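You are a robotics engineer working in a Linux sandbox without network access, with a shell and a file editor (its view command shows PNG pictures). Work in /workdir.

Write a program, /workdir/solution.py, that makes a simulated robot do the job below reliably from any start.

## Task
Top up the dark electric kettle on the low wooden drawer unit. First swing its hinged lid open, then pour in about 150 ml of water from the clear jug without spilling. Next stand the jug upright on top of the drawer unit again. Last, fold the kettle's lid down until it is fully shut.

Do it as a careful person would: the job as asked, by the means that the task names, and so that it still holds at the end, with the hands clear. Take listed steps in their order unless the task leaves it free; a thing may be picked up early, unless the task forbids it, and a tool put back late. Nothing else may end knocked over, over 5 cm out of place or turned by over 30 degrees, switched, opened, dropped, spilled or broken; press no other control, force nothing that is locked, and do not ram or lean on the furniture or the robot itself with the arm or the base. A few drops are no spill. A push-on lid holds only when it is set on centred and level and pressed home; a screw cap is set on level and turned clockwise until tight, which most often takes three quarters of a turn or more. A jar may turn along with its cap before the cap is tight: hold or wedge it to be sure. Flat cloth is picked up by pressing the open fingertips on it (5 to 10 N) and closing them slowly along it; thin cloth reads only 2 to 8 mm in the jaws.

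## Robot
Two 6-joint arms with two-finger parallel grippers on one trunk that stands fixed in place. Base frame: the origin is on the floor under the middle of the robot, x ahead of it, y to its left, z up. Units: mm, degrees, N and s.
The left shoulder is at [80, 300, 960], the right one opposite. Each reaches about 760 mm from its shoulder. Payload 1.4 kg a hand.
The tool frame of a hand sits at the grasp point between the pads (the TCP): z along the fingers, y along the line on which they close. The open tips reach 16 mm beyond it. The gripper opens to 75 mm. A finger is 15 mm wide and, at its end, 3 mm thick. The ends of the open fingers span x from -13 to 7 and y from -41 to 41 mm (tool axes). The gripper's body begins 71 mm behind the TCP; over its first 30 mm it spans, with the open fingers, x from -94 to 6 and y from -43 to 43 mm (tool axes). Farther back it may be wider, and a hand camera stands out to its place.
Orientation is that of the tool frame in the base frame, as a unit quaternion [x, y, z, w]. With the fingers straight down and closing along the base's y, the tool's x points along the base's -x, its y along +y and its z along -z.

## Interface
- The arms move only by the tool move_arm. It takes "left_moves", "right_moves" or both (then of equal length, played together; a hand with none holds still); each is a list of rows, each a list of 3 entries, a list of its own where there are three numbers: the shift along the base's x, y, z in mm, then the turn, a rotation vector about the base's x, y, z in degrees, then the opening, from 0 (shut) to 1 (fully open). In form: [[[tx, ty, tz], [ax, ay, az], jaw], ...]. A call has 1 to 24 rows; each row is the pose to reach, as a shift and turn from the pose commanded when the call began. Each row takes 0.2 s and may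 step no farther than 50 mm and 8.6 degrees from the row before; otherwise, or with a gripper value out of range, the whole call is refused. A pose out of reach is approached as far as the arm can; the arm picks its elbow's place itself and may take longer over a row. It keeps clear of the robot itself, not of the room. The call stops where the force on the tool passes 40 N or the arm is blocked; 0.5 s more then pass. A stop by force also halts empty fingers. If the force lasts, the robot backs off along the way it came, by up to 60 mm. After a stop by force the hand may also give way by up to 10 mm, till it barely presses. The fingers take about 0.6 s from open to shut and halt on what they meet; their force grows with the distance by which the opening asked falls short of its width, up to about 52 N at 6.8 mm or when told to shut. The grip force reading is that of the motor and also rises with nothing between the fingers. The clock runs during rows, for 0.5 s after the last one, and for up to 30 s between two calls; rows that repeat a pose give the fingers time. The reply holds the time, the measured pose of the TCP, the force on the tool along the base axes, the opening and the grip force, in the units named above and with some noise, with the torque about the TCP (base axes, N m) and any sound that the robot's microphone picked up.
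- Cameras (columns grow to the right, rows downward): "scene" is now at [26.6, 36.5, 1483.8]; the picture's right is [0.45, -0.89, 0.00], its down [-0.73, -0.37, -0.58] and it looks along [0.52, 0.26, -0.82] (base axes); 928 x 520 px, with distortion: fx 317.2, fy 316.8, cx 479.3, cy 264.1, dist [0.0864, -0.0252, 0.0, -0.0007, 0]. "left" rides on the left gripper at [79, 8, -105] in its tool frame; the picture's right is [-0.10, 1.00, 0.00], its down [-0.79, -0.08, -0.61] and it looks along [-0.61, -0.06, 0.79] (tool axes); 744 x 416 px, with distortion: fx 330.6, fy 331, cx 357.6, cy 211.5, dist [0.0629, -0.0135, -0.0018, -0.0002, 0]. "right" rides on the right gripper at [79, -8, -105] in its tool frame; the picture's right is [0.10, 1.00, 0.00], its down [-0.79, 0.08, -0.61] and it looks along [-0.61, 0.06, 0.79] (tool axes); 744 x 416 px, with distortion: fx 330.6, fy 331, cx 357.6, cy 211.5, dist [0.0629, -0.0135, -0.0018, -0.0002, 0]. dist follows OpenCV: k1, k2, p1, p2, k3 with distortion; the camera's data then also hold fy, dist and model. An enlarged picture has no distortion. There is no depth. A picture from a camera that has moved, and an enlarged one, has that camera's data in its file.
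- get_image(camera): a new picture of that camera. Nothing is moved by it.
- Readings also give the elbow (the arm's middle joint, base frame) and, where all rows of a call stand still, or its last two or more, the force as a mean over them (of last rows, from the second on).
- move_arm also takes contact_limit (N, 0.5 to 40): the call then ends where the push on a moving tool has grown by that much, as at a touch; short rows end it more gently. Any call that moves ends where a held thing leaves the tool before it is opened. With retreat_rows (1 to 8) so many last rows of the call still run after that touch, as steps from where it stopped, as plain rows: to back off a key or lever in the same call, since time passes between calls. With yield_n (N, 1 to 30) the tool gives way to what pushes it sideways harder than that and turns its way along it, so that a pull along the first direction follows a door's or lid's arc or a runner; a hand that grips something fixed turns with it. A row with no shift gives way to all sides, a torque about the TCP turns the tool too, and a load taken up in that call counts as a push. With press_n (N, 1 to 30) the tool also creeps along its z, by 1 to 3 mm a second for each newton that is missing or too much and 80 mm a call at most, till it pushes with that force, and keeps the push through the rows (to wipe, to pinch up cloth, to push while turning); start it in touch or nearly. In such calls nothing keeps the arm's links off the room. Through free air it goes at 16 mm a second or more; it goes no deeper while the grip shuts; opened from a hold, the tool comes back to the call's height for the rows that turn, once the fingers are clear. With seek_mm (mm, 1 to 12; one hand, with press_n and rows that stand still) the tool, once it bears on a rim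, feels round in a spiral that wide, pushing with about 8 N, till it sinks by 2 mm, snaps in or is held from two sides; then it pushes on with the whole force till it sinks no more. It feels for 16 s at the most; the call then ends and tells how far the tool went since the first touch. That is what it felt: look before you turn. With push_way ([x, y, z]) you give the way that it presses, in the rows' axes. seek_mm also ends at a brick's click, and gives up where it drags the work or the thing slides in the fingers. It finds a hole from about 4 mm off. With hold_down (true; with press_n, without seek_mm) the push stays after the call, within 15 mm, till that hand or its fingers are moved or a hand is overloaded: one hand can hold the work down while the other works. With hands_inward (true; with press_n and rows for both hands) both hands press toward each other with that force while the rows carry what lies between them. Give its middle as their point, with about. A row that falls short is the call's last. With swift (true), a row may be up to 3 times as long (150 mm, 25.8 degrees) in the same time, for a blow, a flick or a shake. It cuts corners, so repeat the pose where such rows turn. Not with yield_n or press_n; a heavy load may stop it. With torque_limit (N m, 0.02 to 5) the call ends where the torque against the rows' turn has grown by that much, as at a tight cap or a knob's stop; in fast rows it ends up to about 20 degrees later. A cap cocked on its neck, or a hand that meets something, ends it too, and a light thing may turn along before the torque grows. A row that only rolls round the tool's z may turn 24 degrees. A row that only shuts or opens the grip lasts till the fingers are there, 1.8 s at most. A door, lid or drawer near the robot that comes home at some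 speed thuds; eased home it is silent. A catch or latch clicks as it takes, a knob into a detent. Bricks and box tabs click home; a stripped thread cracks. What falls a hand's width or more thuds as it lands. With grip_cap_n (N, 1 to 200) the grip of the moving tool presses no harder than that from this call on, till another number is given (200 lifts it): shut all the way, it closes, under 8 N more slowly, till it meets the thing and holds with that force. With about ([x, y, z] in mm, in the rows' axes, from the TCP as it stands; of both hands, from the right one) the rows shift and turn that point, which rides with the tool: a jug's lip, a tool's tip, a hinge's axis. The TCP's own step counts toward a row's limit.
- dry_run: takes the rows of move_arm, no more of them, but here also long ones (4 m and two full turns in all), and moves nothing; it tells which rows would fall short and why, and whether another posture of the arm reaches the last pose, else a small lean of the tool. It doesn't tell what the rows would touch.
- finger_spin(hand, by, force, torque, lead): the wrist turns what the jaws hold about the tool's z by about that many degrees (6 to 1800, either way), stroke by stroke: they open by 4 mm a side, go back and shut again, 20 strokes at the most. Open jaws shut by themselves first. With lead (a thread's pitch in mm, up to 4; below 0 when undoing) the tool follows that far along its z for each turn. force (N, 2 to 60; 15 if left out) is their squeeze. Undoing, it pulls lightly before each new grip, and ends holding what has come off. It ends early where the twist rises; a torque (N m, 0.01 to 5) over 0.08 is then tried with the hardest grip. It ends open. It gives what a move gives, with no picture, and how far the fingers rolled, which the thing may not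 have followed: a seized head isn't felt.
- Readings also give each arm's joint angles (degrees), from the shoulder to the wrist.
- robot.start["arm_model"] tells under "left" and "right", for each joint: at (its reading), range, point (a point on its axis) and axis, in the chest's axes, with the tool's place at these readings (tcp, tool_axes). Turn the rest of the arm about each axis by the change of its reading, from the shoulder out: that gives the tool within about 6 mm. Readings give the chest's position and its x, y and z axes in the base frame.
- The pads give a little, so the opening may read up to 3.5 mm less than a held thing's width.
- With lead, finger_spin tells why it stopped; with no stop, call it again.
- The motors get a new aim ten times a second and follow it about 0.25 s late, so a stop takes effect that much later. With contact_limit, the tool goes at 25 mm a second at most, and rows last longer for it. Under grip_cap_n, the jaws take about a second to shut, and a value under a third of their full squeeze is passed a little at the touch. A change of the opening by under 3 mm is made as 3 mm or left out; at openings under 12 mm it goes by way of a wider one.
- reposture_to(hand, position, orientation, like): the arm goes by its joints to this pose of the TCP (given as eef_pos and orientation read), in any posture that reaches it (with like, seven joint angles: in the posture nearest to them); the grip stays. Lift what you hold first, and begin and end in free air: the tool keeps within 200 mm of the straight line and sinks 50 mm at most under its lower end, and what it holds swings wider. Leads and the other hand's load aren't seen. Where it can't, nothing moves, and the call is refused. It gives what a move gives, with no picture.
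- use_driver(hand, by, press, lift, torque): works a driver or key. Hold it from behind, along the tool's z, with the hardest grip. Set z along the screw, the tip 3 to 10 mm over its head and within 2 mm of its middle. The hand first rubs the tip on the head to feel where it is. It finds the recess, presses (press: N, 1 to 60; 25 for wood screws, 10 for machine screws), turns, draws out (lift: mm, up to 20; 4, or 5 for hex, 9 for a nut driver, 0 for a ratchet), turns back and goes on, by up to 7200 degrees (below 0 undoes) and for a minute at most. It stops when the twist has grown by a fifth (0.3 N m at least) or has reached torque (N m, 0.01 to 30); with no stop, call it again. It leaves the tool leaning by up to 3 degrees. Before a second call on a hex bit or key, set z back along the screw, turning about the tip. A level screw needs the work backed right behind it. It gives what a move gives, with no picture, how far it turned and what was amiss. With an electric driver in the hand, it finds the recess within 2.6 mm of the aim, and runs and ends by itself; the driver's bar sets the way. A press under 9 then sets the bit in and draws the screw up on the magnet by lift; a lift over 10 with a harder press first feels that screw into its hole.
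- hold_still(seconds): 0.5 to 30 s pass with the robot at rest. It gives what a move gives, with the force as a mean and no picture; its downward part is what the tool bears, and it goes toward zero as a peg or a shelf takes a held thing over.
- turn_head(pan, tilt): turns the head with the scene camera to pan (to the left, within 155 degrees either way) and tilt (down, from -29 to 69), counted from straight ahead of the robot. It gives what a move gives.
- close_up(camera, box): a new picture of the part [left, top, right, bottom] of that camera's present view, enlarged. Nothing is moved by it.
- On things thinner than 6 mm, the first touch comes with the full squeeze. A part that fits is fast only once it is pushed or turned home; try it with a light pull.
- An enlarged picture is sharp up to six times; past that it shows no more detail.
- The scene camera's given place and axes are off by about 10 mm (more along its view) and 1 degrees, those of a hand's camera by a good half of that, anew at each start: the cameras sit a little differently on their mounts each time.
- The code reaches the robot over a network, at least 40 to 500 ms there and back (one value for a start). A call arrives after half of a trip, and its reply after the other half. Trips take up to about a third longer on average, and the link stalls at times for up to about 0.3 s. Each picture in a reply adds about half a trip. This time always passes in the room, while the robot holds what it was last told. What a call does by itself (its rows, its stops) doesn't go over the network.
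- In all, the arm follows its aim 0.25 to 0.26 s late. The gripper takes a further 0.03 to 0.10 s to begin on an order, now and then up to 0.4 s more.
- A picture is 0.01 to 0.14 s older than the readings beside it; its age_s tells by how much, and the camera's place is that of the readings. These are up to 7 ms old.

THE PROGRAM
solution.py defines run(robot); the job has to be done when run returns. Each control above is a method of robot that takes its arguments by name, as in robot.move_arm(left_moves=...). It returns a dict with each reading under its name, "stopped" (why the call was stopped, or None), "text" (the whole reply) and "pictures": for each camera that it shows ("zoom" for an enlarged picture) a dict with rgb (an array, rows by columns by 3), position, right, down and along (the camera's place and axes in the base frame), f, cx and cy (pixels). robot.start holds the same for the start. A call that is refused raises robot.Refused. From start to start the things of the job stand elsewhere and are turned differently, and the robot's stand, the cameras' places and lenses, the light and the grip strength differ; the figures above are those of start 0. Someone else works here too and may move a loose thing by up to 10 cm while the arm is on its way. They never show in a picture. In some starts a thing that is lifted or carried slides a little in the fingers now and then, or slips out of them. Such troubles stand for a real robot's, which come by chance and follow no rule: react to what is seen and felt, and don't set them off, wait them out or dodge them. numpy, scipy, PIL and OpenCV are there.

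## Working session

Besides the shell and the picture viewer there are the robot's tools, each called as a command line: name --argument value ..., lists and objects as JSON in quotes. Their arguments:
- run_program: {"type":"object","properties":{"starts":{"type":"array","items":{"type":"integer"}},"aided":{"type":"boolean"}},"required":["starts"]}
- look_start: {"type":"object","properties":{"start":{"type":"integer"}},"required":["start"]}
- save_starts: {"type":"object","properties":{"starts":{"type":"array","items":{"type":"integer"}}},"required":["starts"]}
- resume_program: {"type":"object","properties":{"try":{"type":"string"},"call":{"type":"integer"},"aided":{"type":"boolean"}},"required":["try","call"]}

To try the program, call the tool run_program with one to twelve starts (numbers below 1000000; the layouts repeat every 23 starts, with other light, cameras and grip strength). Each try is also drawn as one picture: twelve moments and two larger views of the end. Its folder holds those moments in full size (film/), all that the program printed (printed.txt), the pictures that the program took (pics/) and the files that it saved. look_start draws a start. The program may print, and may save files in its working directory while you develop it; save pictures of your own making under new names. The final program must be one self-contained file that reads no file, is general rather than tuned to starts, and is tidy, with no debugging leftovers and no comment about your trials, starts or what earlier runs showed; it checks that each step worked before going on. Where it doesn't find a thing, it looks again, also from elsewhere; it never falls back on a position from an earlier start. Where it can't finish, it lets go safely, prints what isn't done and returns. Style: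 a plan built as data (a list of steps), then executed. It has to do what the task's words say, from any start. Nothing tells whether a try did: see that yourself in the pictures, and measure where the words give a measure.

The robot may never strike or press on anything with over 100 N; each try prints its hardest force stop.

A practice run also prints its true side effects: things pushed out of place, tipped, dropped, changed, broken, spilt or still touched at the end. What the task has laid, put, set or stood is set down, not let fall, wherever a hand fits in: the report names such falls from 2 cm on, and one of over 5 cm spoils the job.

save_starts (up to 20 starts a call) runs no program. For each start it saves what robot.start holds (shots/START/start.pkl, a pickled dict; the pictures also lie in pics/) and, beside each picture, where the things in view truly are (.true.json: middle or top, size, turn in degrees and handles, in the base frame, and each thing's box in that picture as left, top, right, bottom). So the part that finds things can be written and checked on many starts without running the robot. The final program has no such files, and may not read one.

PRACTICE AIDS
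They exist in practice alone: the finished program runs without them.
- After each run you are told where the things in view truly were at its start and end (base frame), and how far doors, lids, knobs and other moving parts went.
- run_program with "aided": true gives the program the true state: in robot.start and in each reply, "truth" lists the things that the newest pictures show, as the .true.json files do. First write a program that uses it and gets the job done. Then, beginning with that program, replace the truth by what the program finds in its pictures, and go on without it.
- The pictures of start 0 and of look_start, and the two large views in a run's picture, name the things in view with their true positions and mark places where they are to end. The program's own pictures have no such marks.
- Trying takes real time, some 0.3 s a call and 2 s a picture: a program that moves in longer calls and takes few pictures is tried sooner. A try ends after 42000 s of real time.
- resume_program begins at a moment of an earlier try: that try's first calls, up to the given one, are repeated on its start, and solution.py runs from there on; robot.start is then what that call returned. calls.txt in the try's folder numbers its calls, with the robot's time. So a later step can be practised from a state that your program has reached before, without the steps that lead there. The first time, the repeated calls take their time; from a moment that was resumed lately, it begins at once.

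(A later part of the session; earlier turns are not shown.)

```bash
cd /workdir && sed -n 1,520p main.py
```

```text
"""Top up the kettle: open its lid, pour 150 ml from the jug, stand the jug down, shut the lid.

Things are found by fitting wire models of them to pictures: roughly with the head camera, then
closely with the camera of the hand that is to touch them. The left hand holds the kettle down by
its spout while the right hand lifts the lid by its knob. The left hand then takes the jug by its
rim and pours in portions, reading the water level after each.

Units are mm, degrees, N and ml. Poses are 4 x 4 matrices.
"""
from collections import namedtuple
from itertools import combinations, product

import cv2
import numpy as np
from scipy.optimize import brentq
from scipy.spatial.transform import Rotation

WANTED_ML = 150
X, Y, Z = np.eye(3)
inv, norm = np.linalg.inv, np.linalg.norm


class Trouble(Exception):
    """A step did not have the effect that it should have."""


def require(condition, complaint):
    if not condition:
        raise Trouble(complaint)


# ---------------------------------------------------------------------------- geometry

def unit(vector):
    return vector / norm(vector, axis=-1, keepdims=True)


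def lean(angle, start=X, toward=Y):
    """The direction that lies at this angle from one axis toward another."""
    angle = np.radians(angle)
    return np.multiply.outer(np.cos(angle), start) + np.multiply.outer(np.sin(angle), toward)


def bearing(vector):
    return np.degrees(np.arctan2(vector[1], vector[0]))


def motion(move=(0, 0, 0), turn=(0, 0, 0), about=(0, 0, 0)):
    """A turn (rotation vector) about a point, then a move. Takes batches as well."""
    move, turn = np.broadcast_arrays(np.asarray(move, float), np.asarray(turn, float))
    rotation = Rotation.from_rotvec(np.radians(turn)).as_matrix()
    result = np.tile(np.eye(4), move.shape[:-1] + (1, 1))
    result[..., :3, :3] = rotation
    result[..., :3, 3] = move + about - rotation @ about
    return result


def frame(z, x, origin):
    result = np.eye(4)
    y = unit(np.cross(z, x))
    result[:3] = np.c_[np.cross(y, unit(z)), y, unit(z), origin]
    return result


def where(pose):
    return pose[:3, 3]


def place(pose, points):
    points = np.atleast_2d(points)
    return points @ np.swapaxes(pose[..., :3, :3], -1, -2) + pose[..., None, :3, 3]


def gap(start, end):
    """The move and the turn that lead from one pose to another."""
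    turn = Rotation.from_matrix(end[:3, :3] @ start[:3, :3].T).as_rotvec(degrees=True)
    return where(end) - where(start), turn


def upright(pose):
    return frame(Z, pose[:3, 0], where(pose))


def tilt_of(pose):
    return np.degrees(np.arccos(np.clip(pose[2, 2], -1, 1)))


def path(start, end, stride=30, swing=6):
    """Poses along a straight way that begins and ends gently."""
    move, turn = gap(start, end)
    count = int(np.ceil(1.5 * max(1, norm(move) / stride, norm(turn) / swing)))
    shares = (1 - np.cos(np.linspace(0, np.pi, count + 1)[1:])) / 2
    return [motion(move * s, turn * s, where(start)) @ start for s in shares]


# ---------------------------------------------------------------------------- pictures

Curve = namedtuple("Curve", "points kind weight")


def blur(image, scale):
    return cv2.GaussianBlur(image, (0, 0), scale)


def slopes(image):
    return cv2.Sobel(image, -1, 1, 0, scale=1 / 8), cv2.Sobel(image, -1, 0, 1, scale=1 / 8)


def nearby_peak(image):
    return cv2.dilate(image, np.ones((5, 5), np.uint8))


def moved(curves, pose):
    return [curve._replace(points=place(pose, curve.points)) for curve in curves]


class View:
    """A picture with its camera, to which wire models can be fitted.

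    A curve of kind "edge" matches any edge, "dark" the outline of a dark thing, and "blue" a
    thin bluish line, as which the jug's edges and the water line show.
    """

    def __init__(self, picture):
        self.tone = blur(16 * np.sqrt(np.asarray(picture["rgb"], np.float32) + 8), 1)
        self.camera = frame(np.array(picture["along"]), picture["right"], picture["position"])
        self.focal = np.array([picture["f"], picture.get("fy", picture["f"])])
        self.centre = np.array([picture["cx"], picture["cy"]])
        self.distortion = picture.get("dist", np.zeros(5))
        self.maps = {}

    def eye(self, pose):
        """The camera's place in the frame of a thing at this pose."""
        return where(inv(pose) @ self.camera)

    def project(self, points):
        local = (points - where(self.camera)) @ self.camera[:3, :3]
        depth = np.maximum(local[..., 2], 1)
        x, y = local[..., 0] / depth, local[..., 1] / depth
        k1, k2, p1, p2 = self.distortion[:4]
        r2 = np.minimum(x * x + y * y, 2.5)
        gain = 1 + r2 * (k1 + k2 * r2) + 2 * (p1 * y + p2 * x)
        return np.stack([x * gain + p2 * r2, y * gain + p1 * r2], -1) * self.focal + self.centre

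    def features(self, kind):
        """For each pixel, the direction across the feature, scaled by how clear the feature is."""
        if kind == "dark":
            gx, gy = slopes(self.tone.mean(2))
            energy = gx * gx + gy * gy
            return np.dstack([gx, gy]) * (np.sqrt(energy) / (nearby_peak(energy) + 2))[..., None]
        if kind == "edge":
            gx, gy = slopes(self.tone)
            xx, yy, xy = (gx * gx).mean(2), (gy * gy).mean(2), (gx * gy).mean(2)
            return np.dstack([xx - yy, 2 * xy]) / (nearby_peak(xx + yy) + 1)[..., None]
        gx, gy = slopes(blur(self.tone @ np.float32([-1, .5, .5]), 1))
        (xx, xy), yy = slopes(gx), slopes(gy)[1]
        split = np.hypot(xx - yy, 2 * xy) + 1e-6
        energy = np.maximum(split - xx - yy, 0) ** 2 / 4
        peak = nearby_peak(energy)
        clearness = energy / (peak + .005 + 2 * np.median(peak))
        return np.dstack([yy - xx, -2 * xy]) * (clearness / split)[..., None]

    def score(self, curves, scale=1):
        """How well each of a batch of models lies on the picture's features."""
        total = 0
        for points, kind, weight in curves:
            if (kind, scale) not in self.maps:
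                if kind not in self.maps:
                    self.maps[kind] = self.features(kind)
                self.maps[kind, scale] = blur(self.maps[kind], scale) * np.hypot(1, .7 * scale)
            pixels = self.project(points.reshape(-1, *points.shape[-2:])).astype(np.float32)
            found = cv2.remap(self.maps[kind, scale], pixels, None, cv2.INTER_LINEAR)
            along = np.gradient(pixels, axis=1)
            across = 1j * (along[..., 0] + 1j * along[..., 1])
            across /= np.abs(across) + 1e-6
            if kind != "dark":
                across *= across
            total += weight * (found[..., 0] * across.real + found[..., 1] * across.imag).mean(1)
        return total / sum(curve.weight for curve in curves)

    def fit(self, model, spread, coarsest=8, runs=2):
        """The parameters, about zero within their spread, at which the model scores best."""
        random = np.random.default_rng(0)
        count, results = len(spread), []
        for _ in range(runs):
            mean, cover = np.zeros(count), np.eye(count)
            for scale in (s for s in (14, 8, 4, 2, 1, .6) if s <= coarsest):
                for _ in range(6):
                    trials = random.multivariate_normal(mean, cover, 60 * count)
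                    merit = self.score(model(trials * spread), scale) - .004 * (trials ** 2).sum(1)
                    steps = trials[np.argsort(-merit)[:7 * count]] - mean
                    mean = mean + steps.mean(0)
                    cover = .25 * cover + .75 * steps.T @ steps / len(steps)
                cover *= 1.5
            results.append((self.score(model(mean[None] * spread))[0], mean * spread))
        score, best = max(results, key=lambda result: result[0])
        return best, score

    def fit_pose(self, shape, guess, slack, twist, pivot=None, coarsest=8, runs=2):
        """The pose of a shape that is off its guess by a move and a turn about the pivot."""
        pivot = where(guess) if pivot is None else pivot

        def pose(p):
            return motion(turn=p[..., 3:], about=pivot) @ motion(p[..., :3]) @ guess

        curves = shape(self.eye(guess))
        spread = np.r_[np.ones(3) * slack, np.ones(3) * twist]
        best, score = self.fit(lambda p: moved(curves, pose(p)), spread, coarsest, runs)
        if coarsest > 2:
            return self.fit_pose(shape, pose(best), slack / 4, twist / 3, pivot, 2, 1)
        return pose(best), score

    def candidates(self, curves, height, count):
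        """The poses at this height, x toward the camera, where the curves lie best on the picture."""
        axis = np.arange(-500, 500, 4.)
        spots = np.array(list(product(axis + 600, axis, [height])))
        pixels = self.project(spots)
        spots = spots[((pixels > 0) & (pixels < self.tone.shape[1::-1])).all(1)]
        poses = motion(spots, np.outer(bearing((where(self.camera) - spots).T), Z))
        merit = np.concatenate([self.score(moved(curves, part), 2) for part in np.array_split(poses, 16)])
        for _ in range(count):
            best = merit.argmax()
            merit[norm(spots - spots[best], axis=1) < 40] = -1
            yield poses[best]


# ---------------------------------------------------------------------------- the things' shapes

UNIT_HEIGHT = 600
FINGER = np.array([[-34.8, .8, -19.9], [-7.2, .1, 15], [5.4, .2, 15.6],
                   [5.9, 2.8, 15.5], [6.3, 7.3, -12.1], [6.7, 16.8, -36]])

# The kettle's frame sits in the middle of its mouth; x points from the spout to the hinge.
KETTLE_HEIGHT, KETTLE_RADIUS, LID_OPEN = 222, 70, 85
HINGE, KNOB, KNOB_HALF = np.array([67, 0, 7.]), np.array([-42, 0, 20.5]), np.array([7.4, 14.8, 6.6])

# The jug's frame sits in the middle of its rim.
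JUG_HEIGHT, JUG_DEPTH, JUG_RADIUS, JUG_BORE, JUG_TAPER = 120, 116, 48.6, 46.9, 1 / 12
JUG_WEIGHT = 1.9


def line(start, end, count=8):
    """Points of a straight edge, without its rounded ends."""
    return np.linspace(start, end, count + 2)[1:-1]


def ring(radius, height, start=0, end=360, count=48):
    return lean(np.linspace(start, end, count)) * radius + Z * height


def tube(spine, radius, eye):
    """One of the two outlines of a round bar; the sign of the radius tells which."""
    return spine + radius * unit(np.cross(np.gradient(spine, axis=0), eye - spine))


def flanks(eye, top, bottom, depth, kind, weight):
    """The two side outlines of a cone, and the bearings at which they lie."""
    share = (top + eye[2] * (top - bottom) / depth) / np.hypot(*eye[:2])
    half = np.degrees(np.arccos(np.clip(share, -1, 1)))
    sides = bearing(eye) - half, bearing(eye) + half
    return [Curve(line(lean(s) * top, lean(s) * bottom - Z * depth, 16), kind, weight)
            for s in sides], sides


def finger_shape(width):
    curves = []
    for side in (1, -1):
        corners = ((FINGER + Y * width / 2) * [1, side, 1])[::-side]
        for start, end in zip(corners, corners[1:]):
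            count = 10 if norm(end - start) > 5 else 4
            curves.append(Curve(line(start, end, count), "dark", count))
    return curves


def lid_swing(angle):
    return motion(turn=np.multiply.outer(angle, Y), about=HINGE)


def knob_shape(eye, weight=.25):
    curves, axes = [], np.diag(KNOB_HALF)
    for (i, j), a, b in product(combinations(range(3), 2), (1, -1), (1, -1)):
        if a * (eye - KNOB)[i] > KNOB_HALF[i] or b * (eye - KNOB)[j] > KNOB_HALF[j]:
            middle, half = KNOB + a * axes[i] + b * axes[j], axes[3 - i - j]
            curves.append(Curve(line(middle - half, middle + half, 5), "edge", weight))
    return curves


def knob_face():
    """The end of the knob that faces the right hand, a dark square."""
    corners = KNOB + KNOB_HALF * np.array([[1, -1, 1], [-1, -1, 1], [-1, -1, -1], [1, -1, -1], [1, -1, 1]])
    return [Curve(line(start, end, 6), "dark", 1) for start, end in zip(corners, corners[1:])]


def lid_shape(eye):
    """The lid in its own frame: seen from above its far edge and knob, from below all its edge."""
    if eye[2] < -40:
        return [Curve(tube(ring(65, 6), -3.3, eye), "edge", 3)]
    far = ring(63, 9, bearing(eye) + 70, bearing(eye) + 290)
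    return [Curve(tube(far, 4.8, eye), "edge", 3)] + knob_shape(eye)


def kettle_body(eye, angle=0):
    """The parts of the kettle that look the same however it is turned."""
    curves, (first, last) = flanks(eye, 70, 75.5, 190, "edge", .7)
    if angle > 30:
        curves.append(Curve(ring(69.5, 0), "edge", 3))
    else:
        curves.append(Curve(ring(69, 1, first + 10, last - 10, 24), "edge", 1.5))
    return curves + [Curve(ring(79.5, -198, bearing(eye) - 80, bearing(eye) + 80, 24), "edge", .7)]


def kettle_shape(eye, angle=0):
    swing = lid_swing(angle)
    spout = [Curve(line([-89, 0, -1], [-66, y, -1]), "edge", .3) for y in (-25, 25)]
    return kettle_body(eye, angle) + spout + moved(lid_shape(place(inv(swing), eye)[0]), swing)


def kettle_outline():
    """The kettle as a dark patch, seen from above and from along x."""
    return [Curve(ring(68, 9, 90, 270, 20), "dark", 1), Curve(line([0, -70, 0], [0, -76, -190]), "dark", 1),
            Curve(ring(84, -215, -90, 90, 20), "dark", 1), Curve(line([0, 76, -190], [0, 70, 0]), "dark", 1)]


def jug_shape(eye):
    curves, _ = flanks(eye, 49, 39.2, JUG_HEIGHT, "blue", .6)
    floor = ring(37.3, -JUG_DEPTH, bearing(eye) - 60, bearing(eye) + 60, 16)
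    return curves + [Curve(ring(JUG_RADIUS, 0), "blue", 3), Curve(floor, "blue", .6)]


def outlined_jug_shape(eye):
    """The jug with its outline as a plain edge too, which shows where the bluish line is faint."""
    outline, _ = flanks(eye, 50, 40.2, JUG_HEIGHT, "edge", .9)
    return jug_shape(eye) + outline + [Curve(ring(JUG_RADIUS + .5, 0), "edge", 2.4)]


def handle_shape(eye):
    corners = np.array([[50, 0, -18], [82.5, 0, -18], [82.5, 0, -84], [45, 0, -84]])
    return [Curve(tube(line(start, end), radius, eye), "blue", 1)
            for start, end in zip(corners, corners[1:]) for radius in (5, -5)]


def water_line(level, slope_x=0., slope_y=0.):
    """Where a surface that cuts the jug's axis at this level meets the wall. Takes batches."""
    level, slope_x, slope_y = (np.asarray(v)[..., None] for v in (level, slope_x, slope_y))
    around = ring(1, 0, count=60)
    rise = slope_x * around[:, 0] + slope_y * around[:, 1]
    radius = (JUG_BORE + JUG_TAPER * level) / (1 - JUG_TAPER * rise)
    return [Curve(around * radius[..., None] + Z * (level + rise * radius)[..., None], "blue", 1)]


def volume_under(level, slope=0.):
    """What the jug holds under a surface at this level on the axis and this slope across it."""
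    height = np.linspace(-JUG_DEPTH, 0, 465)
    radius = JUG_BORE + JUG_TAPER * height
    wet = np.arccos(np.clip((height - level) / (slope * radius + 1e-9), -1, 1))
    return (radius ** 2 * (wet - np.sin(2 * wet) / 2)).mean() * JUG_DEPTH / 1000


def tilt_that_keeps(volume):
    """The tilt at which this much water just reaches the jug's lip."""
    def excess(tilt):
        slope = np.tan(np.radians(tilt))
        return volume_under(-JUG_BORE * slope, slope) - np.clip(volume, 3, 600)
    return brentq(excess, 0, 88)


def read_water(view, jug, slope_slack, expected=None):
    """The volume in the jug, and how clearly its water line shows."""
    slope = -jug[2, :2] / jug[2, 2]
    levels = np.arange(-JUG_DEPTH - 15, -15)
    volumes = np.array([volume_under(level, norm(slope)) for level in levels])
    levels = levels[(volumes > 8) & (True if expected is None else np.abs(volumes - expected) < 50)]
    level = levels[view.score(moved(water_line(levels, *slope), jug), 2).argmax()]
    start = np.r_[level, slope]
    best, score = view.fit(lambda p: moved(water_line(*(start + p).T), jug),
                           np.array([2, slope_slack, slope_slack]), 4)
    return volume_under(level + best[0], norm(slope + best[1:])), score


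def read_lid(view, kettle):
    """The lid's angle, and how clearly the lid shows there."""
    def score(angle, scale):
        lid = kettle @ lid_swing(angle)
        return view.score(moved(lid_shape(view.eye(lid)), lid), scale)[0]

    rough = max(np.arange(0, 90, 1.5), key=lambda angle: score(angle, 2))
    best = max(rough + np.arange(-2, 2, .1), key=lambda angle: score(angle, 1))
    return best, score(best, 1)


def fit_kettle(view, guess, angle):
    """The kettle's pose, lid angle and score, from a rough place and angle and any turn."""
    def shape(eye):
        return kettle_shape(eye, angle)

    def round_parts(eye):
        return kettle_body(eye, angle) + (lid_shape(eye)[:1] if angle < 30 else [])

    guess = view.fit_pose(round_parts, guess, 9, np.array([.5, .5, .01]), coarsest=14)[0]
    turned = [guess @ motion(turn=Z * yaw) for yaw in range(0, 360, 3)]
    kettle = max(turned, key=lambda pose: view.score(moved(shape(view.eye(pose)), pose), 4)[0])
    for slack in (5, 2):
        kettle, score = view.fit_pose(shape, kettle, slack, np.array([.1, .1, .6]) * slack, None, 4, 1)
        angle, clearness = read_lid(view, kettle)
    return kettle, angle, (score + clearness) / 2


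# ---------------------------------------------------------------------------- the robot

STIFFNESS = np.array([80, 80, 80, 10, 10, 10])      # of the joints, N m per radian
STICTION = np.array([.19, .72, .33, .42, .3, .3])   # by how many degrees a joint trails its aim
BIAS_LIMIT = np.array([1.5, 2, 2, 4, 4, 4])
NO_LOAD = 0, np.zeros(3)


def off_trunk(tool):
    """The pose, moved ahead as far as needed to keep the hand's camera off the trunk's beam."""
    x, _, z = place(tool, [79, 0, -105])[0]
    return motion(X * max(0, 210 - x - 1.5 * max(0, abs(z - 818) - 52))) @ tool


class Arm:
    """One arm, steered through its joints, which are soft and do not read quite true."""

    def __init__(self, link, side):
        self.link, self.side = link, side
        model, chest = link.state["arm_model"][side], np.array(link.state["chest position"])
        self.used = [i for i, axis in enumerate(model["axis"]) if norm(axis) > .5]
        self.zero, self.range, points, axes = (
            np.array(model[key], float)[self.used] for key in ("at", "range", "point", "axis"))
        self.points, self.axes = points + chest, unit(axes)
        self.range[2, 0] += 12      # the elbow stays bent
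        tool_axes = np.array(model["tool_axes"])
        self.tool = frame(tool_axes[2], tool_axes[0], model["tcp"] + chest)
        self.skew = np.zeros(6)     # true joint angles less their readings, as far as seen
        self.bias = np.zeros(6)     # what the aim needs beyond friction and load
        self.way = np.zeros(6)      # the direction in which each joint last moved
        self.load = NO_LOAD         # the weight in the hand, and its place in the tool frame
        self.mount = None           # the camera's pose in the tool frame
        self.offset = np.zeros(3)   # where this arm finds things, less where the head sees them
        self.way_out = None         # the move, in tool axes, that takes the fingers clear
        self.jaw = 1.
        self.aim = self.goal = self.joints()
        self.park = motion([-40, 0, 60]) @ self.pose()

    def reading(self, name):
        return self.link.state[f"{self.side}_{name}"]

    def chain(self, joints):
        """The tool's pose, with a point on each joint's axis and its direction."""
        pose, points, axes = np.eye(4), [], []
        for angle, point, axis in zip(joints - self.zero, self.points, self.axes):
            points.append(place(pose, point)[0])
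            axes.append(pose[:3, :3] @ axis)
            pose = pose @ motion(turn=axis * angle, about=point)
        return pose @ self.tool, np.array(points), np.array(axes)

    def solve(self, target, joints):
        """Joint angles near the given ones for a pose, and by how much they miss it."""
        low, high = (self.range + [2, -2]).T
        for _ in range(40):
            pose, points, axes = self.chain(joints)
            move, turn = gap(pose, target)
            miss = np.r_[move, 200 * np.radians(turn)]
            if norm(miss) < .03:
                break
            rates = np.c_[np.cross(axes, where(pose) - points), 200 * axes]
            pull = rates @ miss
            rates[(joints <= low) & (pull < 0) | (joints >= high) & (pull > 0)] = 0
            damping = (25 + 300 * norm(miss)) * np.eye(6)
            step = np.degrees(np.linalg.solve(rates @ rates.T + damping, rates @ miss))
            joints = np.clip(joints + step, low, high)
        return joints, norm(miss)

    def read_pose(self):
        turn = Rotation.from_quat(self.reading("orientation")).as_rotvec(degrees=True)
        return motion(self.reading("eef_pos"), turn)

    def joints(self):
        return self.solve(self.read_pose(), np.array(self.reading("joint angles"))[self.used])[0]

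    def pose(self):
        return self.chain(self.joints() + self.skew)[0]

    def reaches(self, pose):
        return self.solve(pose, self.joints() + self.skew)[1] < 4

    def give(self, joints, force, at, torque=(0, 0, 0)):
        """How far the aim must lie beyond these joint angles to exert a force at a tool point."""
        pose, points, axes = self.chain(joints)
        levers = np.cross(axes, place(pose, at) - points) / 1000
        return np.degrees((levers @ force + axes @ torque) / STIFFNESS)

    def drive(self, aims, **options):
        """Send the joint aims, cut into rows of an allowed length."""
        steps, last = [], self.aim
        for aim in aims:
            move, turn = gap(self.chain(last)[0], self.chain(aim)[0])
            count = int(np.ceil(max(1, norm(move) / 38, norm(turn) / 7)))
            steps += list(np.linspace(last, aim, count + 1)[1:])
            last = aim
        for first in range(0, len(steps), 24):
            start, part = self.chain(self.aim)[0], steps[first:first + 24]
            rows = [[*(v.tolist() for v in gap(start, self.chain(aim)[0])), self.jaw] for aim in part]
            reply = self.link.call("move_arm", **{f"{self.side}_moves": rows}, **options)
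            short = "hand out of reach" in reply["text"]
            self.aim = self.joints() + self.bias * short if short or reply["stopped"] else part[-1]
            require(not reply["stopped"], f"the {self.side} arm was stopped: {reply['stopped']}")
            require(not short, f"the {self.side} arm fell short")

    def ramp(self, aim, rows, still=0):
        self.drive(list(np.linspace(self.aim, aim, rows + 1)[1:]) + [aim] * still)

    def set_jaw(self, opening, force=200):
        """Open or shut the fingers where they are; returns their width."""
        self.jaw = opening
        self.drive([self.aim] * 7, grip_cap_n=force)
        return self.reading("width")

    def follow(self, poses):
```

```bash
cd /workdir && sed -n 520,1018p main.py
```

```text
    def follow(self, poses):
        joints, aims = self.joints(), []
        weight, weight_at = self.load
        for pose in poses:
            true, miss = self.solve(off_trunk(pose), joints + self.skew)
            require(miss < (12 if weight else 35), f"a pose is out of the {self.side} arm's reach")
            change, joints = true - self.skew - joints, true - self.skew
            self.way = np.where(np.abs(change) > .02, np.sign(change), self.way)
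            aims.append(joints + self.way * STICTION + self.bias + self.give(joints, Z * weight, weight_at))
        self.goal = joints
        self.drive(aims)

    def route(self, target, stride, swing):
        """The straight way to a pose. Where that is out of reach, an empty hand goes by its joints."""
        poses, worst = path(self.pose(), target, stride, swing), 0
        start = end = self.joints() + self.skew
        for pose in poses:
            end, miss = self.solve(pose, end)
            worst = max(worst, miss)
        if worst < 1 or self.load is not NO_LOAD:
            return poses
        return [self.chain(joints)[0] for joints in np.linspace(start, end, len(poses) + 1)[1:]]

    def go(self, target, stride=30, swing=6, within=None):
        """Move to a pose; with a tolerance, make up for what the joints then lack."""
        self.follow(self.route(target, stride, swing))
        for _ in range(4 if within else 0):
            joints = self.joints()
            move, turn = gap(self.chain(joints)[0], self.chain(self.goal)[0])
            if norm(move) < within and norm(turn) < within / 2:
                break
            lack = np.where(np.abs(self.goal - joints) > .07, self.goal - joints, 0)
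            way = np.where(lack != 0, np.sign(lack), self.way)
            bias = np.clip(self.bias + .8 * lack, -BIAS_LIMIT, BIAS_LIMIT)
            self.ramp(self.aim + bias - self.bias + .8 * (way - self.way) * STICTION, 1, 1)
            self.way, self.bias = way, bias

    def push(self, joints, force=(0, 0, 0), at=(0, 0, 0), torque=(0, 0, 0), rows=2):
        """Stay at these joint angles and bear on what the hand touches."""
        self.ramp(joints + self.bias + self.give(joints, force, at, torque), rows)

    def withdraw(self):
        """Stop pushing, let go, leave by the way out that was noted last, and park."""
        if self.way_out is not None:
            self.load = NO_LOAD
            self.push(self.joints(), rows=6)
            if self.jaw == 0 and self.reading("width") > 2:
                self.set_jaw(.5)
            way_out, self.way_out = self.way_out, None
            self.go(self.pose() @ motion(way_out), 20)
        self.jaw = 1.
        self.go(self.park, 36, 7)

    def look(self):
        view = View(self.link.call("get_image", camera=self.side)["pictures"][self.side])
        if self.mount is not None:
            view.camera = self.pose() @ self.mount
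        return view

    def calibrate_camera(self):
        """Learn the camera's place on the hand from where the open fingers show."""
        start = self.pose()
        for lift in (25, 50, 75):
            if self.mount is not None:
                break
            view = self.look()
            view.camera = inv(self.read_pose()) @ view.camera
            curves = finger_shape(self.reading("width"))
            error, score = view.fit(lambda p: moved(curves, motion(p)), np.full(3, 6), runs=4)
            if score > .42:
                self.mount = motion(-error) @ view.camera
            else:
                self.go(motion(Z * lift) @ start @ motion(turn=Y * -lift / 3))
        require(self.mount is not None, f"the {self.side} fingers do not show in their camera")
        if norm(gap(self.pose(), start)[0]) > 5:
            self.go(start)

    def locate(self, shape, guess, slack, twist, least):
        """Find an upright thing with the hand's camera. Its seeming tilt tells the wrist's skew."""
        view = self.look()
        before, points, axes = self.chain(self.joints() + self.skew)
        seen, score = view.fit_pose(shape, guess, slack, twist, points[3], 14 if slack > 6 else 8, 3)
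        require(score > least, f"the {self.side} camera does not show what the hand came for")
        wrist = axes[3:]
        self.skew[3:] += np.linalg.solve(wrist @ wrist.T + .01 * np.eye(3), wrist @ gap(seen, guess)[1])
        return upright(self.pose() @ inv(before) @ seen)


class Link:
    """The robot's controls, with the newest readings and the sounds heard."""

    def __init__(self, robot):
        self.robot, self.state, self.heard = robot, dict(robot.start), ""

    def call(self, control, **arguments):
        try:
            reply = getattr(self.robot, control)(**arguments)
        except self.robot.Refused as refusal:
            raise Trouble(f"{control} was refused: {refusal}") from refusal
        self.state.update(reply)
        self.heard += "".join(row for row in reply["text"].splitlines() if row.startswith("heard"))
        return reply


class Head:
    """The head camera. What it finds is in its own, slightly displaced, idea of the base frame."""

    POSTS = [(0, 57), (20, 62), (-20, 52), (0, 42)]

    def __init__(self, link):
        self.link, self.view = link, None

    def turn(self, pan, tilt):
        self.link.call("turn_head", pan=pan, tilt=tilt)
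        self.view = View(self.link.call("get_image", camera="scene")["pictures"]["scene"])

    def close_up(self, middle, reach):
        size = np.array(self.view.tone.shape[1::-1])
        half = size / size[1] * reach * self.view.focal[0] / norm(middle - where(self.view.camera))
        half = np.minimum(half, size / 2 - 1)
        centre = np.clip(self.view.project(middle), half, size - half)
        box = [int(value) for value in (*(centre - half), *(centre + half))]
        return View(self.link.call("close_up", camera="scene", box=box)["pictures"]["zoom"])

    def find_kettle(self):
        """The kettle's pose and its lid's angle."""
        for guess in self.view.candidates(kettle_outline(), UNIT_HEIGHT + KETTLE_HEIGHT, 3):
            view = self.close_up(where(guess) - Z * 12, 190)
            fits = [fit_kettle(view, guess, angle) for angle in (0, LID_OPEN)]
            kettle, angle, score = max(fits, key=lambda fit: fit[2])
            if score > .39:
                return upright(kettle), angle
        return None

    def find_jug(self, near):
        """The jug's pose, with x along its handle, and the volume in it."""
        height = near[2] - KETTLE_HEIGHT + JUG_HEIGHT
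        wide = self.close_up(np.r_[near[:2], height], 330)
        for guess in wide.candidates(outlined_jug_shape(900 * lean(58, X, Z)), height, 3):
            view = self.close_up(where(guess) - Z * 50, 110)
            jug, score = view.fit_pose(jug_shape, guess, 8, np.array([.7, .7, .01]))
            volume, clearness = read_water(view, jug, .004)
            if score > .24 and clearness > .2:
                turned = [jug @ motion(turn=Z * angle) for angle in range(360)]
                return max(turned, key=lambda j: view.score(moved(handle_shape(view.eye(j)), j))[0]), volume
        return None

    def search(self, name, find, *hints):
        """Look for a thing, from other head positions too if it does not show."""
        for post in self.POSTS:
            self.turn(*post)
            found = find(*hints)
            if found is not None:
                return found
        raise Trouble(f"the {name} is nowhere to be seen")


# ---------------------------------------------------------------------------- the job

FINGERTIP = np.array([-2, 2.8, 16])     # the spot of the shut fingers that bears on the spout
ON_SPOUT = frame(lean(50, -Z, X), -Y, [-78, 0, -.5]) @ motion(-FINGERTIP)       # kettle frame
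ON_KNOB = frame(lean(15, Y, -Z), -Z, [-42, -2, 27])                             # lid frame
PINCH = np.array([0, 0, 8])             # the spot of the fingers that holds the knob
TOWARD_ARM = -2.5                       # the kettle swivels with the rising lid: let that be into reach
WALL = lean(5, Z, X)
ON_RIM = frame(-lean(35, WALL, Y), Y, 48 * X + Y - 23 * WALL)                   # jug frame
TILTED_SHORTFALL = 4                    # how much less water shows in the tilted jug than is in it
BESIDE_KETTLE = 155                     # the jug is kept this near the kettle's axis, off the unit's edge

# For each portion: the ml held back, the extra tilt that makes the water run (more on a dry lip),
# and how much the level that shows afterwards counts against what the tilt should have left.
PORTIONS = [(30, 1., .35), (0, .6, .8), (0, .6, .8)]


def slid(slide):
    """How the jug is displaced by a move and a turn about the spot where it is pinched."""
    return motion(slide[..., :3], slide[..., 3:], where(ON_RIM))


class Job:
    """What is known about the things, and the steps that work on them."""

    def __init__(self, robot):
        self.link = Link(robot)
        self.head = Head(self.link)
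        self.left, self.right = Arm(self.link, "left"), Arm(self.link, "right")
        self.kettle = self.lid_angle = self.jug = None      # as the head sees them
        self.first_volume = self.volume = None              # of the water in the jug
        self.spout_pose = None                              # the left hand's, on the spout
        self.hinged = self.knob_grip = None                 # the kettle and the grip, to the right arm
        self.held = self.slide = None                       # the jug in the tool frame, and its slide
        self.stand = self.stand_skew = None                 # where it stood, and the arm's skew there

    # What is so

    def see_kettle(self):
        self.kettle, self.lid_angle = self.head.search("kettle", self.head.find_kettle)

    def lid_is_open(self):
        self.see_kettle()
        return self.lid_angle > LID_OPEN - 10

    def lid_is_shut(self):
        self.see_kettle()
        return self.lid_angle < 2 and "click" in self.link.heard

    def water_is_poured(self):
        self.jug, self.volume = self.head.search("jug", self.head.find_jug, where(self.kettle))
        if self.first_volume is None:
            self.first_volume = self.volume
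        return self.first_volume - self.volume > WANTED_ML - 15

    # The lid

    def reach_for_spout(self):
        """Bring the left fingertips just over the spout, unless the lid is already off its catch."""
        left = self.left
        if self.lid_angle > 30:
            return
        kettle = motion(left.offset) @ self.kettle
        left.go(kettle @ motion([-45, 0, 95]) @ ON_SPOUT, within=4)
        left.calibrate_camera()
        kettle = left.locate(kettle_shape, kettle, 14, 2.5, .3)
        left.jaw, left.way_out = 0., ON_SPOUT[:3, :3].T @ [-40, 0, 70]
        left.go(kettle @ motion([-12, 0, 30]) @ ON_SPOUT, 20, within=2)
        kettle = left.locate(kettle_shape, kettle, 4, .7, .3)
        left.offset = where(kettle) - where(self.kettle)
        self.spout_pose = kettle @ ON_SPOUT

    def find_knob(self, lid, span):
        view = self.right.look()
        axis = np.arange(-span, span, .6)
        shifts = np.array(list(product(axis, [0], axis)))
        merit = view.score(moved(knob_face(), lid @ motion(shifts)), 2)
        require(merit.max() > .38, "the lid's knob does not show in the right camera")
        return view, lid @ motion(shifts[merit.argmax()])

    def grip_knob(self):
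        right, swing = self.right, lid_swing(self.lid_angle)
        lid = motion(right.offset) @ self.kettle @ swing
        dip = np.interp(self.lid_angle, (0, LID_OPEN), (22, 6))
        right.go(lid @ motion([0, -95, 54], -X * dip, where(ON_KNOB)) @ ON_KNOB, within=4)
        right.calibrate_camera()
        view, lid = self.find_knob(lid, 45)
        if self.lid_angle < 30:     # the edge of a level lid also tells how far away the knob is
            knob = place(lid, KNOB)[0]
            seen = view.fit_pose(lid_shape, lid, 7, 1.5, knob, 4)[0]
            lid = motion(place(seen, KNOB)[0] - knob, Z * TOWARD_ARM, knob) @ lid
        right.jaw, right.way_out = .55, ON_KNOB[:3, :3].T @ [0, -80, 40]
        posts = [lid @ motion([0, -back, 42], -X * 6, where(ON_KNOB)) @ ON_KNOB for back in (28, 50, 72, 95)]
        right.go(next(filter(right.reaches, posts), posts[-1]), 20, within=2)
        lid = self.find_knob(lid, 18)[1]
        right.go(lid @ motion([0, 0, 3]) @ ON_KNOB, 12, within=1.5)
        right.go(lid @ motion([0, 0, -4]) @ ON_KNOB, 4)
        require(11 < right.set_jaw(0) < 18, "the fingers missed the lid's knob")
        self.hinged, self.knob_grip = lid @ inv(swing), inv(lid) @ right.pose()
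        right.offset = where(self.hinged) - where(self.kettle)

    def felt_angle(self):
        """The lid's angle, going by the hand on its knob."""
        require(self.right.reading("width") > 10, "the knob slipped out of the fingers")
        shut, now = where(self.knob_grip) - HINGE, where(inv(self.hinged) @ self.right.pose()) - HINGE
        return bearing([-now[0], now[2]]) - bearing([-shut[0], shut[2]])

    def swing_lid(self, angle):
        start = self.felt_angle()
        angles = np.linspace(start, angle, 2 + int(abs(angle - start) / 4))[1:]
        self.right.follow([self.hinged @ lid_swing(a) @ self.knob_grip for a in angles])

    def hold_kettle_down(self):
        left = self.left
        left.go(motion(Z * 6) @ self.spout_pose, 12, within=1.5)
        left.go(motion(Z * -4) @ self.spout_pose, 4)
        rest = left.joints()
        for force in (3, 6, 10, 14, 18):
            left.push(rest, -Z * force, FINGERTIP)
            miss = place(left.pose(), FINGERTIP) - place(self.spout_pose, FINGERTIP)
            require(norm(miss) < 22, "the left hand slipped off the spout")

    def unlatch_lid(self):
        """Pull at the knob, harder and harder, until the lid follows the hand."""
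        right = self.right
        if self.lid_angle > 30:
            return
        self.hold_kettle_down()
        rest, hinge_axis = right.joints(), self.hinged[:3, 1]
        for force in range(3, 24):
            right.push(rest, Z * force, PINCH, hinge_axis * min(1.1, .12 * force))
            if self.felt_angle() > 2.5 + .3 * force:     # more than the arm itself bends
                break
        right.push(right.joints(), Z * 3, PINCH, rows=4)
        self.swing_lid(15)
        require(self.felt_angle() > 9, "the lid's catch did not give")
        self.left.withdraw()

    def raise_lid(self):
        self.right.set_jaw(0, 25)
        self.swing_lid(LID_OPEN + 2)

    def lower_lid(self):
        self.link.heard = ""
        self.right.set_jaw(0, 25)
        self.swing_lid(min(5, self.lid_angle))

    def press_lid_home(self):
        """Press on the knob, harder and harder, until the catch clicks."""
        right = self.right
        rest, hinge_axis = right.joints(), self.hinged[:3, 1]
        for force in range(2, 34, 2):
            right.push(rest, -Z * force, PINCH, -hinge_axis * min(.9, force / 25))
            if "click" in self.link.heard:
                return
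        raise Trouble("the lid's catch did not click")

    # The jug

    def see_jug_in_hand(self):
        """Measure how the jug hangs in the fingers. Returns the view if the jug shows in it."""
        left = self.left
        require(left.reading("width") > 2, "the jug is not in the fingers")
        view, gripped = left.look(), left.pose() @ inv(ON_RIM)
        curves = outlined_jug_shape(view.eye(left.pose() @ self.held))

        def model(slide):
            return moved(curves, gripped @ slid(slide))

        def refine(start):
            change, score = view.fit(lambda p: model(start + p), np.r_[[1.3] * 5, .01], 4)
            return start + change, score

        slides = np.array(list(product([0], [0], range(-36, 9, 2), range(-20, 21, 2), [0, 1.5, 3], [0])))
        starts = self.slide, slides[view.score(model(slides), 2).argmax()]
        slide, score = max(map(refine, starts), key=lambda fit: fit[1])
        if score < .14:
            return None
        self.slide, self.held = slide, inv(ON_RIM) @ slid(slide)
        return view

    def check_grip(self):
        view = self.see_jug_in_hand()
        require(view is not None, "the jug does not show in the hand")
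        require(self.slide[2] > -9 and abs(self.slide[3]) < 13, "the jug has slid in the fingers")
        return view

    def carry(self, jug, stride=18, swing=4, within=None):
        self.left.go(jug @ inv(self.held), stride, swing, within)

    def over_stand(self, height):
        """The jug over the place where it stood, drawn back from the spout when it is high."""
        return motion(Z * height - self.kettle[:3, 0] * min(15, height / 5)) @ self.stand

    def grip_jug(self):
        """Pinch the rim on its left, beside the handle, which must not face the lid in the pour."""
        left = self.left
        choices = [self.jug @ motion(turn=-Z * aside) for aside in (-45, -36, *range(40, 131, 10))]
        jug = motion(left.offset) @ max(choices, key=lambda pose: pose[:3, 0] @ lean(92))
        steep = motion([0, 26, 0], X * 20, where(ON_RIM)) @ ON_RIM
        left.go(jug @ motion(Z * 195) @ steep)
        left.calibrate_camera()
        left.go(jug @ motion(Z * 95) @ steep, within=4)
        jug = left.locate(outlined_jug_shape, jug, 10, np.array([2, 2, .01]), .21)
        left.jaw, left.way_out = .45, ON_RIM[:3, :3].T @ [0, 22, 195]
        left.go(jug @ motion([0, 11, 53]) @ ON_RIM, 20, within=2)
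        jug = left.locate(outlined_jug_shape, jug, 4, np.array([1, 1, .01]), .15)
        left.go(jug @ ON_RIM, 12, within=1.5)
        require(norm(gap(left.pose(), jug @ ON_RIM)[0]) < 7, "the hand did not get to the jug's rim")
        require(2 < left.set_jaw(0) < 12, "the fingers missed the jug's rim")
        self.held, self.slide = inv(ON_RIM), np.zeros(6)
        self.stand, self.stand_skew = jug, left.skew.copy()
        self.see_jug_in_hand()
        self.stand = upright(left.pose() @ self.held)

    def lift_jug(self):
        self.bear_jug(self.volume)
        inward = (where(self.kettle) - where(self.jug)) * [1, 1, 0]
        self.stand = motion(unit(inward) * np.clip(norm(inward) - BESIDE_KETTLE, -20, 22)) @ self.stand
        self.carry(self.over_stand(30), 10)
        self.check_grip()
        self.carry(self.over_stand(240))
        self.check_grip()

    def pouring(self, tilt):
        """The jug at this tilt beside the kettle, clear of its rim; from 52 degrees on, lip over mouth."""
        height = 12 + min((KETTLE_RADIUS + 5) * np.tan(np.radians(85 - tilt)), JUG_HEIGHT * lean(tilt)[0])
        spot = np.array([-18, -5, height]) - X * 2.5 * max(0, 52 - tilt) + (Y + Z - X) * max(0, 40 - tilt)
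        lip = frame(lean(tilt, Z, -Y), lean(tilt, Y, Z), spot)
        into_reach = motion(turn=Z * np.clip(self.slide[3], -12, 0))
        return motion(self.left.offset) @ self.kettle @ into_reach @ lip @ motion(X * JUG_RADIUS)

    def bring_jug_to_kettle(self):
        self.see_kettle()
        require(self.lid_angle > LID_OPEN - 16, "the lid is no longer open")
        self.carry(self.pouring(25), within=4)
        self.check_grip()
        self.carry(self.pouring(self.waiting_tilt()), within=2)

    def waiting_tilt(self):
        return min(40, tilt_that_keeps(self.volume) - 12)

    def bear_jug(self, volume):
        self.left.load = JUG_WEIGHT + volume / 100, place(self.held, -Z * 80)[0]

    def tip_jug(self, tilt, keep):
        """Tip slowly to a tilt that is to leave this much in the jug, let it run, and tip back."""
        def sweep(start, end, step):
            tilts = np.linspace(start, end, 2 + int(abs(end - start) / step))[1:]
            self.left.follow([self.pouring(t) @ inv(self.held) for t in tilts])

        waiting, onset = self.waiting_tilt(), min(tilt - 2, tilt_that_keeps(self.volume) - 3)
        sweep(waiting, onset, 2)
        self.bear_jug(keep)
        sweep(onset, tilt, 1)
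        self.link.call("hold_still", seconds=3.5)
        sweep(tilt, waiting, 4)
        self.link.call("hold_still", seconds=1)

    def pour(self):
        """Pour most of the water, read what is left, and correct the tilt for the rest by that."""
        error = 0
        self.check_grip()
        for spare, lag, trust in PORTIONS:
            keep = self.first_volume - WANTED_ML + spare
            if self.volume - keep < 10:
                continue
            self.tip_jug(tilt_that_keeps(keep) + lag + error, keep)
            view = self.check_grip()
            seen, clearness = read_water(view, self.left.pose() @ self.held, .05, keep)
            self.volume = keep + (trust * (seen + TILTED_SHORTFALL - keep) if clearness > .14 else 0)
            error += np.clip(tilt_that_keeps(keep) - tilt_that_keeps(self.volume), -2, 2)

    def stand_jug_down(self):
        left = self.left
        if norm(gap(left.pose() @ self.held, self.stand)[0][:2]) > 50:
            self.carry(self.over_stand(240))
        left.skew = self.stand_skew.copy()
        self.see_jug_in_hand()
        self.carry(self.over_stand(40), within=3)
        self.see_jug_in_hand()
        for height in range(8, -23, -6):
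            target = motion(Z * height) @ self.stand
            self.carry(target, 6)
            if gap(target, left.pose() @ self.held)[0][2] > 8:
                break
        self.held = None
        left.withdraw()

    def clear_hands(self):
        """Stand the jug down if it is still held, let go of everything, and park the arms."""
        if self.held is not None and self.left.reading("width") > 2:
            self.stand_jug_down()
        self.held = None
        for arm in (self.left, self.right):
            if norm(gap(arm.pose(), arm.park)[0]) > 40:
                arm.withdraw()


Stage = namedtuple("Stage", "goal reached steps")

PLAN = [
    Stage("open the lid", Job.lid_is_open,
          [Job.reach_for_spout, Job.grip_knob, Job.unlatch_lid, Job.raise_lid]),
    Stage("pour the water and stand the jug down", Job.water_is_poured,
          [Job.grip_jug, Job.lift_jug, Job.bring_jug_to_kettle, Job.pour, Job.stand_jug_down]),
    Stage("shut the lid", Job.lid_is_shut,
          [Job.grip_knob, Job.lower_lid, Job.press_lid_home]),
]
ATTEMPTS = 6


def attempt(job, steps):
    """Take the steps in turn; tells whether all of them worked."""
    try:
        for step in steps:
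            step(job)
    except Trouble as trouble:
        print(f"Setback: {trouble}.")
        return False
    return True


def carry_out(job, stage):
    """Work through the stage's steps, from a fresh look each time, until its goal shows."""
    for _ in range(ATTEMPTS):
        if stage.reached(job):
            return
        attempt(job, stage.steps)
        require(any(attempt(job, [Job.clear_hands]) for _ in range(3)), "the hands could not be cleared")
    require(stage.reached(job), "the attempts are used up")


def run(robot):
    job = Job(robot)
    for number, stage in enumerate(PLAN):
        try:
            carry_out(job, stage)
        except Trouble as trouble:
            print(f"Stopped, as {trouble}. Not done: {'; '.join(s.goal for s in PLAN[number:])}.")
            return
    print(f"Done: about {job.first_volume - job.volume:.0f} ml poured, the jug stands, the lid is shut.")
```

```bash
cd /workdir && cat dev.py && cat dbg.py && cat sl.py && cat runs/037_start110/printed.txt | tail -20
```

```text
# ------------------------------------------------------------------ DEV LOGGING
import pickle as _pk, sys as _sys, os as _os
np.set_printoptions(precision=1, suppress=True, linewidth=200)
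_T={};_LOG=[];_OUT=open('log.txt','w');_J=[None];_N=[0];_STEP=['']
def _p(*a): print(*a,file=_OUT,flush=True)
def _f(v): return ' '.join('%.1f'%x for x in np.ravel(v))
def _truth():
    if not _T: return ''
    l,k,j=_T.get('kettle lid'),_T.get('electric kettle'),_T.get('water jug');s=''
    if l: s+=' lid %.1f'%l['now']
    if k: s+=' K %s t%s y%s'%(_f(k['centre']),k['tilt'],k['yaw'])
    if j: s+=' J %s t%s y%s'%(_f(j['centre']),j['tilt'],j['yaw'])
    return s
_call=Link.call
def _call2(self,control,**a):
    r=_call(self,control,**a);_N[0]+=1
    for t in r.get('truth') or []: _T[t['name']]=t
    if control in('move_arm','hold_still'):
        side='right' if 'right_moves' in a else 'left'
        extra=[x for x in r['text'].split('\n') if 'out of reach' in x or not x.startswith(('left','right','chest','head ','clock'))]
        j=_J[0]
        if j is not None and j.held is not None:
            P=j.left.pose()@j.held;extra.append('  est J %s t%.1f'%(_f(place(P,-60*Z)),tilt_of(P)))
        _p('   #%d t%.1f %s n%d P %s F %s w%.1f |%s'%(_N[0],r['clock'],side[0],len(a.get(side+'_moves',[])),_f(r[side+'_eef_pos']),_f(r[side+'_force']),r[side+'_width'],_truth()),*extra)
    return r
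Link.call=_call2
_look=Arm.look
def _look2(self):
    v=_look(self);j=_J[0]
    _LOG.append(dict(n=_N[0],step=_STEP[0],side=self.side,camera=v.camera.copy(),tool=self.pose(),read=self.read_pose(),skew=self.skew.copy(),T=dict(_T),held=None if j.held is None else j.held.copy(),width=self.reading('width'),volume=j.volume,kettle=j.kettle,offset=self.offset.copy(),clock=self.link.state['clock'],q=self.joints()))
    _pk.dump(_LOG,open('looks.pkl','wb'));_p('   look #%d %s'%(_N[0],self.side))
    return v
Arm.look=_look2
_fp=View.fit_pose
def _fp2(self,shape,guess,slack,twist,pivot=None,coarsest=8,runs=2):
    P,sc=_fp(self,shape,guess,slack,twist,pivot,coarsest,runs)
    if coarsest>2: _p('   fit %s sc %.2f move %s turn %s'%(shape.__name__,sc,*map(_f,gap(guess,P))))
    return P,sc
View.fit_pose=_fp2
def _wrap(fn):
    def g(job,*a):
        _J[0]=job;_STEP[0]=fn.__name__;_p('>>',fn.__name__,'#%d'%_N[0])
        try: r=fn(job,*a)
        except Trouble as e: _p('!!',e);raise
        _p('<<',fn.__name__,r,'lid',None if job.lid_angle is None else '%.1f'%job.lid_angle,'V',None if job.volume is None else '%.1f'%job.volume,'offL',_f(job.left.offset),'offR',_f(job.right.offset),'skew',_f(job.left.skew[3:]),'|',_truth())
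        return r
    return g
PLAN=[Stage(s.goal,_wrap(s.reached),[_wrap(x) for x in s.steps]) for s in PLAN]
Job.clear_hands=_wrap(Job.clear_hands)

_rw=read_water
def read_water(*a):
    r=_rw(*a);_p('   water %.1f sc %.2f'%r,a[3:]);return r
_fk=Job.find_knob
def _fk2(self,lid,span):
    v,l=_fk(self,lid,span);_p('   knob sc %.2f shift'%v.score(moved(knob_face(),l),2)[0],_f(where(inv(lid)@l)));return v,l
Job.find_knob=_fk2

_sj=Job.see_jug_in_hand
_vf=View.fit
_SC=[0]
def _vf2(self,*a,**k):
    r=_vf(self,*a,**k);_SC[0]=r[1];return r
View.fit=_vf2
def _sj2(self):
    try: return _sj(self)
    finally: _p('   fit held_jug_shape sc %.2f slide %s'%(_SC[0],_f(self.slide[:5])))
Job.see_jug_in_hand=_sj2

_rt=Arm.route
def _rt2(self,target,*a):
    r=_rt(self,target,*a);c=path(self.pose(),target,*a)
    dev=max(norm(where(p)-where(q)) for p,q in zip(r,c))
    if dev>.01: _p('   by joints',self.side,'end miss %.1f'%norm(where(r[-1])-where(target)))
    return r
Arm.route=_rt2
_fkk=fit_kettle
def fit_kettle(*a):
    r=_fkk(*a);_p('   kettle angle %.1f merit %.2f yaw %.1f'%(r[1],r[2],bearing(r[0][:3,0])));return r
import pickle,sys,json,glob,numpy as np,cv2,time
from PIL import Image
import main as M
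from main import *
np.set_printoptions(precision=1,suppress=True,linewidth=200)
def sheet(ims,cols,W,out='/tmp/m.png'):
    ims=[cv2.resize(np.asarray(i,np.uint8),(W,round(i.shape[0]*W/i.shape[1])),interpolation=cv2.INTER_AREA if W<i.shape[1] else cv2.INTER_CUBIC) for i in ims]
    h=max(i.shape[0] for i in ims);rows=(len(ims)+cols-1)//cols
    A=np.zeros((h*rows,W*cols,3),np.uint8)
    for k,i in enumerate(ims):A[(k//cols)*h:(k//cols)*h+i.shape[0],(k%cols)*W:(k%cols+1)*W]=i
    Image.fromarray(A).save(out)
def load(run,s): return pickle.load(open(f'/workdir/runs/{run}_start{s}/D.pkl','rb'))
def pic(path):
    p=json.load(open(path[:-4]+'.json'));p['rgb']=np.array(Image.open(path).convert('RGB'));return p
def draw(view,curves,k=2,box=None,col=(255,0,0)):
    rgb=np.clip((view.tone/16)**2-8,0,255)
    im=cv2.resize((255*(rgb/255)**.6).astype(np.uint8),None,fx=k,fy=k,interpolation=cv2.INTER_CUBIC)
    for c in curves:
        for u,v in view.project(c.points).reshape(-1,2):
            if abs(u)<3000 and abs(v)<3000: cv2.circle(im,(int(round(((u+.5)*k-.5)*16)),int(round(((v+.5)*k-.5)*16))),24,col,-1,cv2.LINE_AA,4)
    if box: im=im[box[1]*k:box[3]*k,box[0]*k:box[2]*k]
    return im
def looks(run,s):
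    L=pickle.load(open(f'/workdir/runs/{run}_start{s}/looks.pkl','rb'))
    fs=sorted(f for f in glob.glob(f'/workdir/runs/{run}_start{s}/pics/*.png') if ('left' in f or 'right' in f) and '/000_' not in f)
    assert len(fs)>=len(L),(len(fs),len(L))
    for l,f in zip(L,fs): l['file']=f
    return {l['n']:l for l in L}
def lview(l):
    v=View(pic(l['file']));v.camera=l['camera'].copy();return v
import sys,re,glob
# compact digest of dev logs: sl.py run [starts]
run=sys.argv[1]
for d in sorted(glob.glob(f'/workdir/runs/{run}_start*'),key=lambda p:int(p.split('start')[1])):
    s=d.split('start')[1]
    if sys.argv[2:] and s not in sys.argv[2:]: continue
    out=[];step='';cnt=0
    for x in open(d+'/log.txt'):
        x=x.strip()
        if x.startswith('#'): cnt+=1
        if x.startswith('<< unlatch'): out.append('pop%d'%(cnt-13))
        if x.startswith('<< press_lid'): out.append('press%d%s'%(2*cnt,'' if 'click' in prev else ' NOCLICK'))
        if x.startswith('fit held') : sl='z'+x.split()[7]+'r'+x.split()[8]
        if x.startswith('<< stand_jug'): out.append('slide'+sl)
        prev=x
        if x.startswith('>>'): step=x.split()[1];cnt=0
        elif x.startswith('!!'): out.append('\n      !![%s] %s\n     '%(step,x[3:70]))
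        elif x.startswith('knob'): out.append('k'+x.split()[2][1:])
        elif x.startswith('fit kettle_shape'): out.append('K'+x.split()[3][1:])
        elif x.startswith('fit lid_shape'): out.append('L'+x.split()[3][1:])
        elif x.startswith(('fit jug_shape','fit held_jug_shape','fit outlined_jug_shape')) and step!='water_is_poured': out.append('j'+x.split()[3][1:])
        elif x.startswith('water'): out.append('[V%s %s]'%(x.split()[1],x.split()[3][1:]))
        elif x.startswith('<< lid_is'):
            t=re.search(r'\|\s+lid (\S+)',x);out.append('(lid %s/%s)'%(x.split()[4],t.group(1) if t else '?'))
        elif ' n0 ' in x and 'est J' in x and step=='pour':
            t=re.search(r' t(\d+) y\S+\s+est J .* t(\S+)',x)
            if t and float(t.group(2))>50: out.append('<tilt %s/%s>'%(t.group(2),t.group(1)))
    print(s+':',*out)
[602.4, -72.6, 925.5] 41.5 [6.3, 59.1, 0.0, 81.8, -46.2, 29.3, 79.3]
```

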